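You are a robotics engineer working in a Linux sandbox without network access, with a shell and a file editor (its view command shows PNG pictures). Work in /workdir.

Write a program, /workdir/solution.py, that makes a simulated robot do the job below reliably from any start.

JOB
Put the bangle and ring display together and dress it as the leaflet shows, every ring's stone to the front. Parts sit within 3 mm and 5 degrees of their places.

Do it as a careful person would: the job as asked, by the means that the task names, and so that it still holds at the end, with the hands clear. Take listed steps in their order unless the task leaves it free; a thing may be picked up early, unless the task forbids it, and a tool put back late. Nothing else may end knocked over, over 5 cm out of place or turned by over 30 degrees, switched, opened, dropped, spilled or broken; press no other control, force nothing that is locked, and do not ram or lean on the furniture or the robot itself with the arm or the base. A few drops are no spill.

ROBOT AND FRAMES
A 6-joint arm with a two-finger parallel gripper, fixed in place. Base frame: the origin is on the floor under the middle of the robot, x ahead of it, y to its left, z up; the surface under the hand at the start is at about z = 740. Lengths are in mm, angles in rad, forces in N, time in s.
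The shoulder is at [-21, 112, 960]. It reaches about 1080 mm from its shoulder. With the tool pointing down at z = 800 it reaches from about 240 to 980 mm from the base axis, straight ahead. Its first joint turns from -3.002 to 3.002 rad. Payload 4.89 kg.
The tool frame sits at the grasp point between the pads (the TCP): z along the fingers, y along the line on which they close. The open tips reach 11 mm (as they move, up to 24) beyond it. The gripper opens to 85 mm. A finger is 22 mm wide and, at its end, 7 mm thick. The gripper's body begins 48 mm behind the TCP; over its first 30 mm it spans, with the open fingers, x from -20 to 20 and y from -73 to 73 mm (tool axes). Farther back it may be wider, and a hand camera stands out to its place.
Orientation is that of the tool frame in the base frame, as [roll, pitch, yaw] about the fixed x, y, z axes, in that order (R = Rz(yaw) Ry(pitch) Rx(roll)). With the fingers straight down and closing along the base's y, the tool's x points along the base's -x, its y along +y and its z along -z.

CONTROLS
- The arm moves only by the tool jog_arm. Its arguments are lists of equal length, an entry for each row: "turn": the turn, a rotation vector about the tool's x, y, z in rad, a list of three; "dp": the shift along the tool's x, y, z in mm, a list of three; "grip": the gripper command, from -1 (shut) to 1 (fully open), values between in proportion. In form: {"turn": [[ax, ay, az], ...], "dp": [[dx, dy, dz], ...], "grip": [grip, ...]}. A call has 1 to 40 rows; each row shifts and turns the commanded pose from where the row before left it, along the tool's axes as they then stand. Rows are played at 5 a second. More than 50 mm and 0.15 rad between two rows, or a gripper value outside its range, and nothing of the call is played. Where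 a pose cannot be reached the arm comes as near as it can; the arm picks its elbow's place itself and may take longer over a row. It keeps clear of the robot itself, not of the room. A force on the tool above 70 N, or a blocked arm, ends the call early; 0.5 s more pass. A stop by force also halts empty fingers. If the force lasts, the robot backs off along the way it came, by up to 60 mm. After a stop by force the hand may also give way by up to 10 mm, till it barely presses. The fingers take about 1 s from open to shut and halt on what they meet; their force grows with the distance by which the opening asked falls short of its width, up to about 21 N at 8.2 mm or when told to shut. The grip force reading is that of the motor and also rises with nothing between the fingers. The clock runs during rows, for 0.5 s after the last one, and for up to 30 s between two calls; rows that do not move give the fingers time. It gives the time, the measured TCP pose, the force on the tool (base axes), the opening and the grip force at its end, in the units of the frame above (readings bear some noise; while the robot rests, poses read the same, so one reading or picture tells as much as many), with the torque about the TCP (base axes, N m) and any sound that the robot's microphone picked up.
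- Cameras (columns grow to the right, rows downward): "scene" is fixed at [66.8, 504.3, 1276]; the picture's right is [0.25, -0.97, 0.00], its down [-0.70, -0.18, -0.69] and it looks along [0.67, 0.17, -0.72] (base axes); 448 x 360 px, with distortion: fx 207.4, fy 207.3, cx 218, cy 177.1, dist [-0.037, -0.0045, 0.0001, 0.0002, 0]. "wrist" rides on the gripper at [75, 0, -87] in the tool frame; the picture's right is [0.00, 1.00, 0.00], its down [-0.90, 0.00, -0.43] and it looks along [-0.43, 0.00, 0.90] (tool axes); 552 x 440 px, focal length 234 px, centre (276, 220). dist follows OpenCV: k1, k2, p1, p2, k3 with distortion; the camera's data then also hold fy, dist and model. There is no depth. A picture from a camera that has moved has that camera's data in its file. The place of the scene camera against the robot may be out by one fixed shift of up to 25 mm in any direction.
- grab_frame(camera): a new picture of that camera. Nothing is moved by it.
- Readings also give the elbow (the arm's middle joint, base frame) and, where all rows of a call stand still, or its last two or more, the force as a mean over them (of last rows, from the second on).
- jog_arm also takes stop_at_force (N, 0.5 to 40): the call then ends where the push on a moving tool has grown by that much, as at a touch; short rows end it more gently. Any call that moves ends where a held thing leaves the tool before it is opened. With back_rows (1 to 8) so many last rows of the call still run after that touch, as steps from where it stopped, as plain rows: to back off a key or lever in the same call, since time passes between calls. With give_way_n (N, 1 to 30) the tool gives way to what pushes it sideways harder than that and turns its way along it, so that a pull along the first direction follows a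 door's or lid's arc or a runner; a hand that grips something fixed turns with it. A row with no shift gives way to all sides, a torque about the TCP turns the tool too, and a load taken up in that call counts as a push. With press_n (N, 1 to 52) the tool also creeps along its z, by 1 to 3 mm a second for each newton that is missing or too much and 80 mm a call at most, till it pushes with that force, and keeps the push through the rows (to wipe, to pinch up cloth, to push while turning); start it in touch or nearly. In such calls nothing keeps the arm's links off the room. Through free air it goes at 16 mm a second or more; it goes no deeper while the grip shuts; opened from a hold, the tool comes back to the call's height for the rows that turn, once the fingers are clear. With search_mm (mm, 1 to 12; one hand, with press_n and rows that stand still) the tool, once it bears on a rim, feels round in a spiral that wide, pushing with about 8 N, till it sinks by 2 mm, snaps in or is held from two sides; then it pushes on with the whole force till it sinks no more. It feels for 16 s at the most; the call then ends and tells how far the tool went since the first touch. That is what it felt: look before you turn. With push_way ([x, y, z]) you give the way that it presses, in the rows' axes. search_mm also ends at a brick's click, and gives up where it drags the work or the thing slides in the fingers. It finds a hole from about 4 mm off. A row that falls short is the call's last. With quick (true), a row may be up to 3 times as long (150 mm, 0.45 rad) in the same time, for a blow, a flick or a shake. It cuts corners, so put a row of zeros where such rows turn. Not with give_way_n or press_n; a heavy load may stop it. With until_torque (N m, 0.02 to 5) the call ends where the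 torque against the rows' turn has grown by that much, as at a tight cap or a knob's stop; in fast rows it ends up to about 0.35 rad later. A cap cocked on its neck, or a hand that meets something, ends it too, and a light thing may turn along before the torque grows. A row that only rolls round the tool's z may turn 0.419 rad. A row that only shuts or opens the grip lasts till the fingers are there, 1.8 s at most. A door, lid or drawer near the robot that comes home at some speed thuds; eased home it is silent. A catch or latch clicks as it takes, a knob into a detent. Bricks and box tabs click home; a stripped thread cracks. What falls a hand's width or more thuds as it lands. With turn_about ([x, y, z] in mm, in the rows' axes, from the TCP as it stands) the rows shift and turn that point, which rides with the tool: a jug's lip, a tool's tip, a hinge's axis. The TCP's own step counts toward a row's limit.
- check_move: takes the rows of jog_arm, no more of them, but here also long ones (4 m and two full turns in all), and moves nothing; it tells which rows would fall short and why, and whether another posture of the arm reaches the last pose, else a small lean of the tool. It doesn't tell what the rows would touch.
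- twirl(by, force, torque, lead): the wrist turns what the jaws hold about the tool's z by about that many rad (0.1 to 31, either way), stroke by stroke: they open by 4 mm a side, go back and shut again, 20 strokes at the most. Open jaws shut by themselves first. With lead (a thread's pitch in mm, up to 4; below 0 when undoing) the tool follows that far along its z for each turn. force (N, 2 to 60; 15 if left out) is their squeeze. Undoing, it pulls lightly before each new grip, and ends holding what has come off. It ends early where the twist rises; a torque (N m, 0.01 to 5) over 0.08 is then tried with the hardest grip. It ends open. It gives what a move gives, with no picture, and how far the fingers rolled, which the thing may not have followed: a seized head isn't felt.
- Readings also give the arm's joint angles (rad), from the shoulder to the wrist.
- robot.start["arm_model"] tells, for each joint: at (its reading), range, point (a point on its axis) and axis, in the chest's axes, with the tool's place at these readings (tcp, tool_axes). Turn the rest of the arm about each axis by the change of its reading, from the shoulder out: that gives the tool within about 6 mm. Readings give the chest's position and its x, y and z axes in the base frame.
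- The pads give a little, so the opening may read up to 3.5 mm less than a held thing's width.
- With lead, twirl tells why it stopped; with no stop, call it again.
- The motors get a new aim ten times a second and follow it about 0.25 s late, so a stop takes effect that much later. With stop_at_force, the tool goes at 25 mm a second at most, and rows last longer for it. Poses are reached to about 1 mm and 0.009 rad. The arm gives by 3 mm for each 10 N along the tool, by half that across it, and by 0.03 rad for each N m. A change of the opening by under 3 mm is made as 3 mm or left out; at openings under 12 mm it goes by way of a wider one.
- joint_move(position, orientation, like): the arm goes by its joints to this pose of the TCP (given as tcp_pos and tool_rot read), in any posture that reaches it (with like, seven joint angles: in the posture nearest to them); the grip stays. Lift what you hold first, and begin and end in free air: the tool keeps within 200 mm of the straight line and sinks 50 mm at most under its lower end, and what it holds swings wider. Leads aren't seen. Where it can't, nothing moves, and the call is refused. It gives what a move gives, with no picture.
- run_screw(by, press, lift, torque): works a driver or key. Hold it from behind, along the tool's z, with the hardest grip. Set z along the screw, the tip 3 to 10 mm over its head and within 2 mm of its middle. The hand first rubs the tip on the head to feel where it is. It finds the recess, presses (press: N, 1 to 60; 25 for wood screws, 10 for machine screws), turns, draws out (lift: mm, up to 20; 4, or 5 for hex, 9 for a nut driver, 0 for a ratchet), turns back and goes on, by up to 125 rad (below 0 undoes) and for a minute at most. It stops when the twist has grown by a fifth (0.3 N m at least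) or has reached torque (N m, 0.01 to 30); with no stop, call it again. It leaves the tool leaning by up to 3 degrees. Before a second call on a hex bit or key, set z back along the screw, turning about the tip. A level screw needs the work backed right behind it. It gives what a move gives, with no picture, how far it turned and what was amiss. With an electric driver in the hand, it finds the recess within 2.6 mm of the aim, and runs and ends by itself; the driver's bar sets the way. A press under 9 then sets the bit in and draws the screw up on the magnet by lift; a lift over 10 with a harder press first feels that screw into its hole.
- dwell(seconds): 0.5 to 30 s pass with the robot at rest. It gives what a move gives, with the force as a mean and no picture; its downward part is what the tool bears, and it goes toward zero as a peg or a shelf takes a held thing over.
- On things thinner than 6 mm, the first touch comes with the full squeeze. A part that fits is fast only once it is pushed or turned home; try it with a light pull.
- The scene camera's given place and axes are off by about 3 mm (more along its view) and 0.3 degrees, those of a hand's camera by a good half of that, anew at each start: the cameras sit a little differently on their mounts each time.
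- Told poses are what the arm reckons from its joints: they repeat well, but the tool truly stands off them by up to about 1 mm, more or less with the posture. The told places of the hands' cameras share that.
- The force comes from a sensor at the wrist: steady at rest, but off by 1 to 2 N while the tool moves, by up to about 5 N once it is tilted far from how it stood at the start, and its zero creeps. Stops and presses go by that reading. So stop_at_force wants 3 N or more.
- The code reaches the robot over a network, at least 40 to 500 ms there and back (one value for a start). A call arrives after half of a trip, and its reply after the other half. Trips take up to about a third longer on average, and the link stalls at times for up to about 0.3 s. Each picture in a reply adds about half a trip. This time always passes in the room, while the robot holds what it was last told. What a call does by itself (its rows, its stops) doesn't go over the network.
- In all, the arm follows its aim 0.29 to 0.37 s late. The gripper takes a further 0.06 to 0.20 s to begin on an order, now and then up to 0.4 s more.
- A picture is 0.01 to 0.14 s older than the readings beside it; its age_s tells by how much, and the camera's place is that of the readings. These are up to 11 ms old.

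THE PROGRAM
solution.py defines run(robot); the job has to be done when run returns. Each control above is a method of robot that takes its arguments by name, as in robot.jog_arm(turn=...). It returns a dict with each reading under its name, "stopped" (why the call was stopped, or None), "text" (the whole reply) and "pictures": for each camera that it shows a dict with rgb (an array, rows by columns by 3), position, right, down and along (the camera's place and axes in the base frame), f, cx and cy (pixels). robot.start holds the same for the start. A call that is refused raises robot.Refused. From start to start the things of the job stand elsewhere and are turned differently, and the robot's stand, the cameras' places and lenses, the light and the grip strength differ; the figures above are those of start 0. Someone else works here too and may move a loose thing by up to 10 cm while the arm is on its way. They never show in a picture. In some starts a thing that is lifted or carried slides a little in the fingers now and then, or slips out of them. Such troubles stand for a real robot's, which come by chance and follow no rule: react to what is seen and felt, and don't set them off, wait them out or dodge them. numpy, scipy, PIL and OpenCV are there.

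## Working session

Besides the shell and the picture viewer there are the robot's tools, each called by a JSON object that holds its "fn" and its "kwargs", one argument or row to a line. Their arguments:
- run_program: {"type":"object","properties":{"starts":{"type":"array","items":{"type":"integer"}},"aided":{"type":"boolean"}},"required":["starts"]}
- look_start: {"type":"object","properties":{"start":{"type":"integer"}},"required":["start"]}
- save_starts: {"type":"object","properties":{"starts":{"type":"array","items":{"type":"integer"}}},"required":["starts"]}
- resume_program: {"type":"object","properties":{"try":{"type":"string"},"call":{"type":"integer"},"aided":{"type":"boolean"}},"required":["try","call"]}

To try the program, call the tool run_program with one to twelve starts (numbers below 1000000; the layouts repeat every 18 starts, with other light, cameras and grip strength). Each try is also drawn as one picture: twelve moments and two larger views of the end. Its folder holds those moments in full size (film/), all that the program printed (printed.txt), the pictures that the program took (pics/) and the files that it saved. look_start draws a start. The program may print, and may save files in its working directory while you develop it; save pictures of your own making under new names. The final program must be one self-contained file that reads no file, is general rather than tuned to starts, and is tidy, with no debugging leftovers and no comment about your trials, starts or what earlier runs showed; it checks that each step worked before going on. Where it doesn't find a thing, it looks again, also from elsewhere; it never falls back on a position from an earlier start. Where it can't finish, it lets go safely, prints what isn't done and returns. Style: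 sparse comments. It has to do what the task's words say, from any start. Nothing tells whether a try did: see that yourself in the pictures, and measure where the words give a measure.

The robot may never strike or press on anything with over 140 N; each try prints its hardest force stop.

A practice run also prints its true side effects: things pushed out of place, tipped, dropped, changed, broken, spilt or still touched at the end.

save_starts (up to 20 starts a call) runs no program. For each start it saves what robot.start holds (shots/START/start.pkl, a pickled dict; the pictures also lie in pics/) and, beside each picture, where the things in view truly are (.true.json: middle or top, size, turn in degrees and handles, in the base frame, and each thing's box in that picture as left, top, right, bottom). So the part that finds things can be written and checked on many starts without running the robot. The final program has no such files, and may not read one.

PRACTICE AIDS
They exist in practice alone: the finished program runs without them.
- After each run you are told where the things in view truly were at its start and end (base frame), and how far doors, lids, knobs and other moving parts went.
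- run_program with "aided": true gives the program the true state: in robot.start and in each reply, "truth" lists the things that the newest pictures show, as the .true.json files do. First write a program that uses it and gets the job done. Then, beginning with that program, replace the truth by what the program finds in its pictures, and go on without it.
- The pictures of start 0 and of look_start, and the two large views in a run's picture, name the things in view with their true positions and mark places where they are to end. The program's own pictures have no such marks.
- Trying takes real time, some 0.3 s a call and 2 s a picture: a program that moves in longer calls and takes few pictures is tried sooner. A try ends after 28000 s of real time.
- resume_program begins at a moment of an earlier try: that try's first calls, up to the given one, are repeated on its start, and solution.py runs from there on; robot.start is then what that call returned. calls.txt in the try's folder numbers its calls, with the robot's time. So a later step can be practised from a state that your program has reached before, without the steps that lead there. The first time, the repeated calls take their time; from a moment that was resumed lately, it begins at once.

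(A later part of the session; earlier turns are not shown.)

View /workdir/v/m.png

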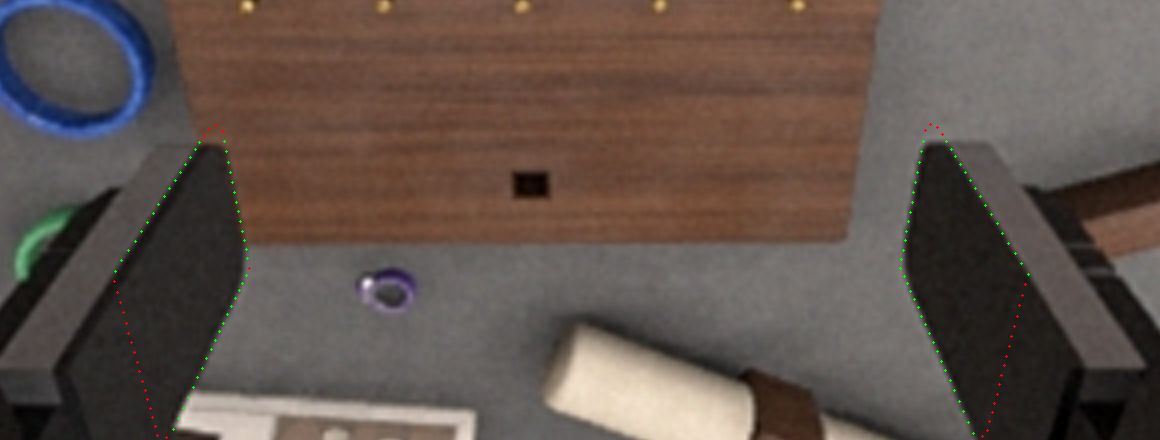

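```bash
cd /workdir && ls && wc -l src/*.py && cat src/a_geom.py src/b_parts.py
```

```text
base.py
devlib.py
ed.py
h_aided.py
h_log.py
h_rings.py
h_s2.py
h_survey.py
lg.sh
mont.py
pics
rect.py
runs
shots
solution.py
src
src_old1
start0
t_cal.py
t_cal2.py
t_col.py
t_dim.py
t_find.py
t_find2.py
t_fit.py
t_hand.py
t_hold.py
t_kin.py
t_leaf.py
t_ring.py
t_ring2.py
t_show.py
t_surv.py
t_v1.py
util.py
v
  208 src/a_geom.py
  103 src/b_parts.py
  263 src/c_arm.py
  294 src/d_vision.py
  119 src/e_find.py
  148 src/f_plan.py
  311 src/g_eyes.py
  217 src/h_hands.py
  160 src/i_job.py
 1823 total
"""Builds the bangle and ring display and dresses it as its leaflet shows."""
import copy
import itertools
from functools import lru_cache

import cv2
import numpy as np
from scipy.spatial.transform import Rotation

TABLE = 740.0
X, Y, Z = np.eye(3)


class Trouble(Exception):
    """A step did not work out."""


# ---------------------------------------------------------------- geometry

def unit(v):
    return np.asarray(v, float) / np.linalg.norm(v)


def pose(p=(0, 0, 0), R=None):
    T = np.eye(4)
    T[:3, 3] = p
    if R is not None:
        T[:3, :3] = R
    return T


def shift(x=0.0, y=0.0, z=0.0):
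    return pose((x, y, z))


def spin(axis, degrees):
    return pose(R=cv2.Rodrigues(np.asarray(axis, float) * np.radians(degrees))[0])


def inv(T):
    return pose(-T[:3, :3].T @ T[:3, 3], T[:3, :3].T)


def apply(T, P):
    return np.asarray(P, float) @ T[:3, :3].T + T[:3, 3]


def rotvec(R):
    return Rotation.from_matrix(R[:3, :3]).as_rotvec()


def angle(a, b):
    return np.degrees(np.arccos(np.clip(unit(a) @ unit(b), -1, 1)))


def apart(A, B):
    return np.linalg.norm(A[:3, 3] - B[:3, 3])


def heading(v):
    return np.degrees(np.arctan2(v[1], v[0]))


def flat(x, y, yaw, z=0.0):
    return shift(x, y, TABLE + z) @ spin(Z, yaw)


def blend(A, B, t):
    turn = Rotation.from_rotvec(t * rotvec(inv(A) @ B)).as_matrix()
    return pose(A[:3, 3] + t * (B[:3, 3] - A[:3, 3]), A[:3, :3] @ turn)


def circle(radius, z, n=32):
    a = np.arange(n) * 2 * np.pi / n
    return np.stack([radius * np.cos(a), radius * np.sin(a), np.full(n, float(z))], 1)


class Box:
    def __init__(self, size, at=None, colour=None):
        self.half = np.array(size, float) / 2
        self.at = np.eye(4) if at is None else at
        self.colour = colour
        self.corners = np.array(list(itertools.product((-1, 1), repeat=3))) * self.half
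        self.reach = np.linalg.norm(self.half)

    def distance(self, P):
        d = np.abs(P) - self.half
        return np.linalg.norm(np.maximum(d, 0), axis=-1) + np.minimum(d.max(-1), 0)

    def skin(self, step):
        axes = [np.linspace(-h, h, int(np.ceil(2 * h / step)) + 1) for h in self.half]
        P = np.stack(np.meshgrid(*axes), -1).reshape(-1, 3)
        return P[self.distance(P) > -1e-6]


class Dome(Box):
    """Half an egg with these semi-axes, bulging towards -y."""

    def __init__(self, axes, at, colour):
        super().__init__(2 * np.array(axes), at, colour)
        hoops = np.vstack([circle(np.cos(a), -np.sin(a), 20) for a in np.linspace(0, 1.4, 6)])
        self.corners = hoops[:, (0, 2, 1)] * self.half

    def distance(self, P):
        return np.maximum((np.linalg.norm(P / self.half, axis=-1) - 1) * self.half.min(), P[..., 1])

    def skin(self, step):
        return self.corners[::7]


class Round:
    """A cylinder, cone, barrel or tube along z, with radius low at its foot and high at its top."""

    def __init__(self, low, high, length, at=None, colour=None, bore=0.0, belly=0.0):
        self.low, self.high, self.h, self.bore, self.belly = low, high, length / 2, bore, belly
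        self.at = np.eye(4) if at is None else at
        self.colour = colour
        levels = np.linspace(-self.h, self.h, 5 if belly else 2)
        self.corners = np.vstack([circle(self.radius(z), z) for z in levels])
        self.reach = np.hypot(max(low, high) + belly, self.h)

    def radius(self, z):
        t = np.clip(z / self.h, -1, 1)
        return self.low + (self.high - self.low) * (t + 1) / 2 + self.belly * (1 - t * t)

    def distance(self, P):
        r = np.hypot(P[..., 0], P[..., 1])
        side = r - self.radius(P[..., 2])
        if self.bore:
            side = np.maximum(side, self.bore - r)
        end = np.abs(P[..., 2]) - self.h
        outside = np.hypot(np.maximum(side, 0), np.maximum(end, 0))
        return outside + np.minimum(np.maximum(side, end), 0)

    def skin(self, step):
        levels = np.linspace(-self.h, self.h, int(np.ceil(2 * self.h / step)) + 1)
        hoops = [(self.radius(z), z) for z in levels]
        for z in (-self.h, self.h):
            hoops += [(r, z) for r in np.arange(self.bore, self.radius(z), step)]
        return np.vstack([circle(r, z, int(2 * np.pi * r / step) + 3) for r, z in hoops])


def skin(solids, step):
    return np.vstack([apply(s.at, s.skin(step)) for s in solids])


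def placed(solids, T):
    return [(s, T @ s.at) for s in solids]


def moved(solid, T):
    solid = copy.copy(solid)
    solid.at = T @ solid.at
    return solid


def distance(solids, P, far=60.0):
    """Distance of each point from the nearest of the placed solids, capped at far."""
    d = np.full(len(P), far)
    low, high = P.min(0), P.max(0)
    for s, T in solids:
        c = T[:3, 3]
        if np.linalg.norm(np.maximum(np.maximum(low - c, c - high), 0)) < s.reach + far:
            d = np.minimum(d, s.distance((P - c) @ T[:3, :3]))
    return d


# ---------------------------------------------------------------- the hand

def tip(width):
    """How far the finger tips reach beyond the TCP."""
    return float(np.interp(width, (0, 21, 30, 47, 60, 74, 85), (24, 24, 23.4, 21.3, 18.6, 15, 11)))


def link(a, b, depth, thickness):
    """A finger link between two (y, z) points."""
    a, b = np.array([0, *a]), np.array([0, *b])
    along = unit(b - a)
    at = pose((a + b) / 2, np.array([X, np.cross(along, X), along]).T)
    return Box((depth, thickness, np.linalg.norm(b - a) + thickness * 0.7), at)


@lru_cache(None)
def hand(width):
    y, z = width / 2, tip(width)
    knee = (53 + 0.14 * width, -58 - 0.32 * width)
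    finger = [Box((22, 7, 38), shift(0, y + 3.5, z - 19)),
              link((y + 7, z - 19), (y + 24, z - 50), 14, 9),
              link((y + 7, z - 40), (y + 24, z - 51), 27, 12),
              link((y + 8, z - 44), (13, -78), 39, 13),
              link((y + 25, z - 51), knee, 27, 13),
              link((31, -84), knee, 20, 13)]
    mirrored = [Box(2 * s.half, spin(Z, 180) @ s.at) for s in finger]
    return finger + mirrored + [Box((40, 44, 14), shift(z=-55)),
                                Box((40, 76, 20), shift(z=-70)),
                                Round(39, 39, 88, shift(z=-126)),
                                Box((26, 40, 44), shift(-46, 0, -97)),
                                Box((44, 14, 14), shift(54, 0, -109) @ spin(Y, -25.5)),
                                Box((28, 40, 26), shift(80, 0, -97) @ spin(Y, -25.5))]


@lru_cache(None)
def hand_skin(width):
    """Points on the hand, and the room that each should be given."""
    solids = hand(width)
    room = [0, 1, 2, 2, 3, 3] * 2 + [2, 3, 4, 5, 5, 6]
    points = [skin([s], 6 + 1.5 * r) for s, r in zip(solids, room)]
    return np.vstack(points), np.concatenate([np.full(len(p), r) for p, r in zip(points, room)])


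# ---------------------------------------------------------------- the kit
# Board axes: x along the row of pins, y towards the socket, so the front is -y.

BOARD_TOP, PIN_HEIGHT, PIN_Y, SOCKET_Y = 30.0, 13.0, -48.0, 50.0
PIN_X = (-112.0, -56.0, 0.0, 56.0, 112.0)
POST_BODY, TENON, BLOCK, BAR_HALF, BAR_RADIUS = 120.0, 22.0, 46.0, 128.0, 22.0
BANGLE_RADIUS, BANGLE_BORE, BANGLE_WIDTH = 37.0, 32.5, 15.0
CONE_RADIUS, CONE_FOOT, CONE_LOW, CONE_HIGH = 15.2, 16.0, 13.2, 2.8
RING_RADIUS, RING_BORE, RING_HEIGHT = 11.5, 9.0, 9.0
CONE_HEIGHTS = {'short': 52.0, 'medium': 68.0, 'tall': 84.0}

# What the leaflet shows, in its order: places along the bar, and the pins from the left.
BANGLE_STEPS = ({'gilt': -54.0, 'red': 54.0}, {'green': -97.0, 'blue': 97.0})
CONE_ROW = ('short', 'medium', 'tall', 'medium', 'short')
RING_STEPS = (('orange', 'blue'), ('purple',), ('green', 'pink'))
RING_ROW = sum(RING_STEPS, ())


@lru_cache(None)
def shape(kind, variant=None):
    if kind == 'board':
        pins = [Round(2.5, 2.5, PIN_HEIGHT, shift(x, PIN_Y, BOARD_TOP + PIN_HEIGHT / 2)) for x in PIN_X]
        return [Box((300, 170, BOARD_TOP), shift(z=BOARD_TOP / 2), 'wood')] + pins
    if kind == 'post':
        tenons = [Box((16, 16, TENON), shift(z=s * (POST_BODY + TENON) / 2), 'beech') for s in (-1, 1)]
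        return [Box((28, 28, POST_BODY), None, 'wood')] + tenons
    if kind == 'bar':
        arm = BAR_HALF - BLOCK / 2
        arms = [Round(BAR_RADIUS, BAR_RADIUS, arm, shift(s * (BAR_HALF - arm / 2)) @ spin(Y, 90), 'cream')
                for s in (-1, 1)]
        return [Box((BLOCK,) * 3, None, 'wood')] + arms
    if kind == 'bangle':
        return [Round(35.6, 35.6, BANGLE_WIDTH, None, variant + ' glossy', BANGLE_BORE, 1.7)]
    if kind == 'cone':
        h = CONE_HEIGHTS[variant] - 0.8
        return [Round(CONE_RADIUS, CONE_RADIUS, CONE_FOOT, shift(z=CONE_FOOT / 2), 'wood'),
                Round(CONE_LOW, CONE_HIGH, h - CONE_FOOT, shift(z=(h + CONE_FOOT) / 2), 'cream')]
    if kind == 'ring':
        facets = [Box((13.5, 3, 0.1), shift(0, -12.5, z), 'silver shiny') for z in (-4.3, 4.3)]
        return [Round(11.1, 11.1, RING_HEIGHT, None, variant + ' shiny', RING_BORE, 0.7),
                Box((13.5, 3, 8.6), shift(y=-12.5)), Dome((5.7, 5, 3.8), shift(y=-14), variant + ' glossy')] + facets
    if kind == 'leaflet':
        return [Box((423, 2, 303), spin(X, -29.6) @ shift(0, 1, 151.5), 'paper'),
                Box((423, 165, 2), shift(0, 82.5, 1))]
    raise ValueError(kind)


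class Part:
    def __init__(self, kind, variant=None, T=None, pin=None):
        self.kind, self.variant, self.T, self.pin = kind, variant, T, pin
        self.shape = shape(kind, variant)
        self.mounted = False
        self.last = None

    def __str__(self):
        return f'{self.variant} {self.kind}' if self.variant else self.kind

    def solids(self, T=None):
        return placed(self.shape, self.T if T is None else T)

    @property
    def skin(self):
        return part_skin(self.kind, self.variant)


@lru_cache(None)
def part_skin(kind, variant):
    return skin(shape(kind, variant), 5 if kind in ('ring', 'cone') else 8)


@lru_cache(None)
def symmetries(kind):
    """The turns that leave a part looking the same."""
    yaws = {'post': 90, 'bar': 180, 'bangle': 15, 'cone': 15}.get(kind, 360)
    flips = (0, 180) if kind in ('post', 'bangle', 'ring') else (0,)
    return [spin(Y, flip) @ spin(Z, yaw) for flip in flips for yaw in range(0, 360, yaws)]


def home(part):
    """Where a part belongs, in the board's frame."""
    bar = shift(0, SOCKET_Y, BOARD_TOP + POST_BODY + BLOCK / 2)
    if part.kind == 'post':
        return shift(0, SOCKET_Y, BOARD_TOP + POST_BODY / 2)
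    if part.kind == 'bar':
        return bar
    if part.kind == 'bangle':
        return on_bar({**BANGLE_STEPS[0], **BANGLE_STEPS[1]}[part.variant])
    if part.kind == 'cone':
        return shift(PIN_X[part.pin], PIN_Y, BOARD_TOP)
    return on_cone(part.pin)


def on_cone(pin):
    """A ring seated on the cone of this pin, in the board's frame."""
    rise = (CONE_HEIGHTS[CONE_ROW[pin]] - CONE_FOOT) * (CONE_LOW - RING_BORE) / (CONE_LOW - CONE_HIGH)
    return shift(PIN_X[pin], PIN_Y, BOARD_TOP + CONE_FOOT + rise + RING_HEIGHT / 2 - 1.2)


def on_bar(x):
    """A bangle hanging from the bar, in the board's frame."""
    return shift(x, SOCKET_Y, BOARD_TOP + POST_BODY + BLOCK / 2 + BAR_RADIUS - BANGLE_BORE) @ spin(Y, 90)
```

```bash
cd /workdir && cat src/c_arm.py
```

```text
# ---------------------------------------------------------------- the arm

class Linkage:
    """Kinematics of the six joints, elbow up and wrist unflipped."""

    def __init__(self, start):
        model = start['arm_model']
        self.joints = [i for i, (low, high) in enumerate(model['range']) if high > low]
        self.low, self.high = np.array(model['range'])[self.joints].T
        P, axes = (np.array(model[key])[self.joints] for key in ('point', 'axis'))
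        self.base = P[0] + start['chest position']
        self.upper, self.fore = (np.linalg.norm(np.cross(P[i + 1] - P[i], axes[1])) for i in (1, 2))
        self.side = (P[4] - P[0]) @ axes[1]
        self.wrist = abs((P[5] - P[3]) @ axes[4])
        self.length = abs((model['tcp'] - P[4]) @ axes[5])

    def chain(self, q):
        e = np.array([np.cos(q[0]), np.sin(q[0]), 0])
        n = np.array([-e[1], e[0], 0])
        elbow = self.base + self.upper * (e * np.sin(q[1]) + Z * np.cos(q[1]))
        knuckle = elbow + self.fore * (e * np.sin(q[1] + q[2]) + Z * np.cos(q[1] + q[2]))
        rise = q[3] - q[1] - q[2]
        u = e * np.cos(rise) + Z * np.sin(rise)
        z = (e * np.sin(rise) - Z * np.cos(rise)) * np.sin(q[4]) + n * np.cos(q[4])
        return n, u, z, elbow, knuckle, knuckle + self.side * n + self.wrist * u

    def forward(self, q):
        _, u, z, _, _, wrist = self.chain(q)
        x = -u * np.cos(q[5]) - np.cross(z, u) * np.sin(q[5])
        return pose(wrist + self.length * z, np.array([x, np.cross(z, x), z]).T)

    def inverse(self, T, spare=0.06):
        x, z = T[:3, 0], T[:3, 2]
        w = T[:3, 3] - self.length * z - self.base
        r = np.hypot(w[0], w[1])
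        if r < self.side + 40:
            return None
        pan = np.arctan2(w[1], w[0]) - np.arcsin(self.side / r)
        e = np.array([np.cos(pan), np.sin(pan), 0])
        n = np.array([-e[1], e[0], 0])
        if abs(z @ n) > 0.95:
            return None
        u = unit(np.cross(z, n))
        a, b = (w - self.wrist * u) @ e, (w - self.wrist * u)[2]
        c = (a * a + b * b - self.upper ** 2 - self.fore ** 2) / (2 * self.upper * self.fore)
        if abs(c) > 1 or u @ e < -0.3:
            return None
        elbow = np.arccos(c)
        lift = np.arctan2(a, b) - np.arctan2(self.fore * np.sin(elbow), self.upper + self.fore * c)
        q = np.array([pan, lift, elbow, lift + elbow + np.arctan2(u[2], u @ e), np.arccos(z @ n),
                      np.arctan2(-x @ np.cross(z, u), -x @ u)])
        return q if np.all((q > self.low + spare) & (q < self.high - spare)) else None

    def spheres(self, q):
        """Centres and radii that cover the upper arm and forearm, and the wrist."""
        n, u, z, elbow, knuckle, wrist = self.chain(q)

        def string(*runs):
            P = [np.linspace(a, b, count) for a, b, count, _ in runs]
            return np.vstack(P), np.concatenate([np.full(count, r) for _, _, count, r in runs])

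        corner = knuckle + self.side * n
        inner = string((self.base - 150 * Z, self.base + 20 * Z, 4, 75),
                       (self.base + 138 * n, elbow + 138 * n, 11, 62),
                       (elbow - 20 * n, elbow + 138 * n, 4, 62))
        forearm = string((elbow, knuckle, 13, 46))
        outer = string((knuckle - 25 * n, corner, 6, 47), (corner - 25 * u, wrist, 5, 47),
                       (wrist - 25 * z, wrist + 70 * z, 4, 44))
        return inner, forearm, outer


class Arm:
    """Moves the robot and keeps its latest readings."""

    def __init__(self, robot):
        self.robot = robot
        self.links = Linkage(robot.start)
        self.read(robot.start)
        self.aim = self.T
        self.grip = 1.0
        self.mount = inv(self.T) @ camera_pose(robot.start['pictures']['wrist'])

    def read(self, reply):
        self.reply = reply
        self.T = pose(reply['tcp_pos'], Rotation.from_euler('xyz', reply['tool_rot']).as_matrix())
        self.q = np.array(reply['joint angles'])[self.links.joints]
        self.width = reply['width']
        self.force = np.array(reply['force'])
        return reply['stopped']

    def follow(self, poses, **options):
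        """Plays one row for each pose; returns why it stopped, or None."""
        for i in range(0, len(poses), 40):
            chunk = poses[i:i + 40]
            steps = [inv(a) @ b for a, b in zip([self.aim] + chunk, chunk)]
            stopped = self.read(self.robot.jog_arm(turn=[rotvec(s).tolist() for s in steps],
                                                   dp=[s[:3, 3].tolist() for s in steps],
                                                   grip=[self.grip] * len(steps), **options))
            off = np.linalg.norm(self.T[:3, 3] - chunk[-1][:3, 3])
            if stopped or 'press_n' in options or off > 4:
                self.aim = self.T
            else:
                self.aim = blend(chunk[-1], self.T, 0.15)
            if stopped:
                return stopped
        return None

    def line(self, T, step=25.0, rest=1, **options):
        D = inv(self.aim) @ T
        n = int(max(np.linalg.norm(D[:3, 3]) / step, np.linalg.norm(rotvec(D)) / 0.1)) + 1
        return self.follow([blend(self.aim, T, (i + 1) / n) for i in range(n)] + [T] * rest, **options)

    def run_path(self, path, T):
        """Follows a joint path that ends at the pose T, easing in and out of each corner."""
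        poses = []
        for a, b in zip(path, path[1:]):
            probe = [self.links.forward(a + (b - a) * t) for t in np.linspace(0, 1, 13)]
            steps = [inv(A) @ B for A, B in zip(probe, probe[1:])]
            rate = max(max(np.linalg.norm(s[:3, 3]) / 44, np.linalg.norm(rotvec(s)) / 0.13) for s in steps)
            n = int(12 * rate) + 3
            speed = np.minimum(np.minimum(np.arange(1, n + 1), np.arange(n, 0, -1)), 2.0)
            poses += [self.links.forward(a + (b - a) * t) for t in np.cumsum(speed) / speed.sum()]
        return self.follow(poses[:-1] + [T, T])

    def jaws(self, opening):
        self.grip = float(np.clip(opening / 42.5 - 1, -1, 1))
        return self.follow([self.aim] * 2)


# ---------------------------------------------------------------- room and routes

class Room:
    """What stands where, and how the arm gets round it."""

    def __init__(self, links):
        self.links = links
        self.parts = []
        self.ground = None
        self.fixed = placed([Box((390, 380, 200), shift(-5, 0, links.base[2] - 260))], np.eye(4))

    def solids(self, without=()):
        return self.fixed + [s for p in self.parts if p not in without and p.T is not None for s in p.solids()]

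    def mark_ground(self):
        """Notes the stretch of table that the kit covers."""
        P = np.vstack([apply(T, s.corners) for p in self.parts if p.T is not None for s, T in p.solids()])
        self.ground = cv2.convexHull(P[:, :2].astype(np.float32))

    def on_ground(self, points):
        return all(cv2.pointPolygonTest(self.ground, (float(x), float(y)), True) > -40 for x, y, _ in points)

    def stray(self, points):
        """How far the points lie outside the space between the robot and the kit."""
        if self.ground is None:
            return 0.0
        around = circle(300, 0, 8)[:, None, :2] + self.links.base[:2]
        fence = cv2.convexHull(np.vstack([self.ground, around]).astype(np.float32))
        return max(0.0, *(-cv2.pointPolygonTest(fence, (float(p[0]), float(p[1])), True) for p in points))

    def gap(self, T, width, solids, load=None, load_solids=None, q=None):
        """Least clearance of arm, hand and load at the tool pose T: from things, and from the table."""
        q = self.links.inverse(T) if q is None else q
        if q is None:
            return -99.0, -99.0
        points, room = hand_skin(int(round(width)))
        P = apply(T, points)
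        things, table = (distance(solids, P) - room).min(), (P[:, 2] - room).min() - TABLE
        if load is not None:
            L = apply(T, load)
            things = min(things, distance(solids if load_solids is None else load_solids, L).min())
            P = np.vstack([P[::5], L[::3]])
        else:
            P = P[::5]
        inner, forearm, outer = self.links.spheres(q)
        C, r = (np.concatenate(v) for v in zip(inner, forearm, outer))
        things = min(things, (distance(solids, C[4:], 130.0) - r[4:]).min() - 4)
        table = min(table, (C[4:, 2] - r[4:]).min() - TABLE - 12)
        for A, spare, (B, radii) in ((P, 12, inner), (P, 8, forearm), (outer[0], 60, inner)):
            things = min(things, (np.linalg.norm(A[:, None] - B, axis=2) - radii).min() - spare)
        return things, table

    def passable(self, a, b, need, width, solids, load):
        A, B = self.links.forward(a), self.links.forward(b)
        turn = np.abs(b - a)
        n = int((np.linalg.norm(A[:3, 3] - B[:3, 3]) + 130 * turn[3:].sum() + 150 * turn[:3].sum()) / 22) + 2
        for t in sorted(np.arange(1, n) / n, key=lambda t: (t * n) % 4):
            q = a + (b - a) * t
            T = self.links.forward(q)
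            things, table = self.gap(T, width, solids, load, q=q)
            if load is not None:
                table = min(table, apply(T, load)[:, 2].min() - TABLE)
            if np.any(np.array([things, table]) < need(T)):
                return False
        return True

    def raised(self, q, height):
        T = shift(z=height) @ self.links.forward(q)
        inward = unit((self.links.base - T[:3, 3]) * (1, 1, 0))
        for pull in range(0, 240, 20):
            r = self.links.inverse(pose(inward * pull) @ T, 0.0)
            if r is not None and r[2] > min(q[2], 0.45) and abs(r[5] - q[5]) < 1.5:
                return r
        return q

    def route(self, start, goal, width, load=None, without=(), height=0.0, margin=22.0):
        """A joint path with room to spare that clears the table by height between its ends, or None."""
        solids = self.solids(without)
        ends = []
        for q in (start, goal):
            T = self.links.forward(q)
            things, table = self.gap(T, width, solids, load, q=q)
            if load is not None:
                table = min(table, apply(T, load)[:, 2].min() - TABLE)
            ends.append((T[:3, 3], min(things, table, margin), table))

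        def need(T):
            room = min(margin, *(0.7 * gap - 1.5 + 0.12 * np.linalg.norm(T[:3, 3] - p) for p, gap, _ in ends))
            rise = min(height, *(table - 30 + 0.8 * np.linalg.norm((T[:3, 3] - p)[:2]) for p, _, table in ends))
            return room, max(room, rise)

        known = {}

        def works(path):
            for a, b in zip(path, path[1:]):
                key = a.tobytes() + b.tobytes()
                if key not in known:
                    known[key] = self.passable(a, b, need, width, solids, load)
                if not known[key]:
                    return False
            return True

        def tidy(path):
            return [q for i, q in enumerate(path) if i == 0 or np.abs(q - path[i - 1]).max() > 1e-6]

        z0, z1 = ends[0][0][2], ends[1][0][2]
        if works([start, goal]):
            return [start, goal]
        levels = TABLE + np.array([80, 130, 170, 220, 290, 360])
        for level in levels:
            path = tidy([start, self.raised(start, max(level - z0, 0)), self.raised(goal, max(level - z1, 0)), goal])
            if works(path):
                return path
        if height:
            return self.route(start, goal, width, load, without, 0.0, margin)
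        random = np.random.default_rng(0)

        def nearby(q):
            T = self.links.forward(q)
            T = pose(random.normal(0, 60, 3) + (0, 0, 70) - T[:3, 2] * random.uniform(0, 90)) @ T
            r = self.links.inverse(T @ spin(unit(random.normal(size=3)), random.uniform(0, 25)))
            return r if r is not None and abs(r[5] - q[5]) < 1.5 else q

        for _ in range(150):
            a, b = nearby(start), nearby(goal)
            if works([start, a]) and works([b, goal]):
                for level in levels[1::2]:
                    middle = [self.raised(q, max(level - self.links.forward(q)[2, 3], 0)) for q in (a, b)]
                    path = tidy([start, a, *middle, b, goal])
                    if works(path):
                        return path
        return None
```

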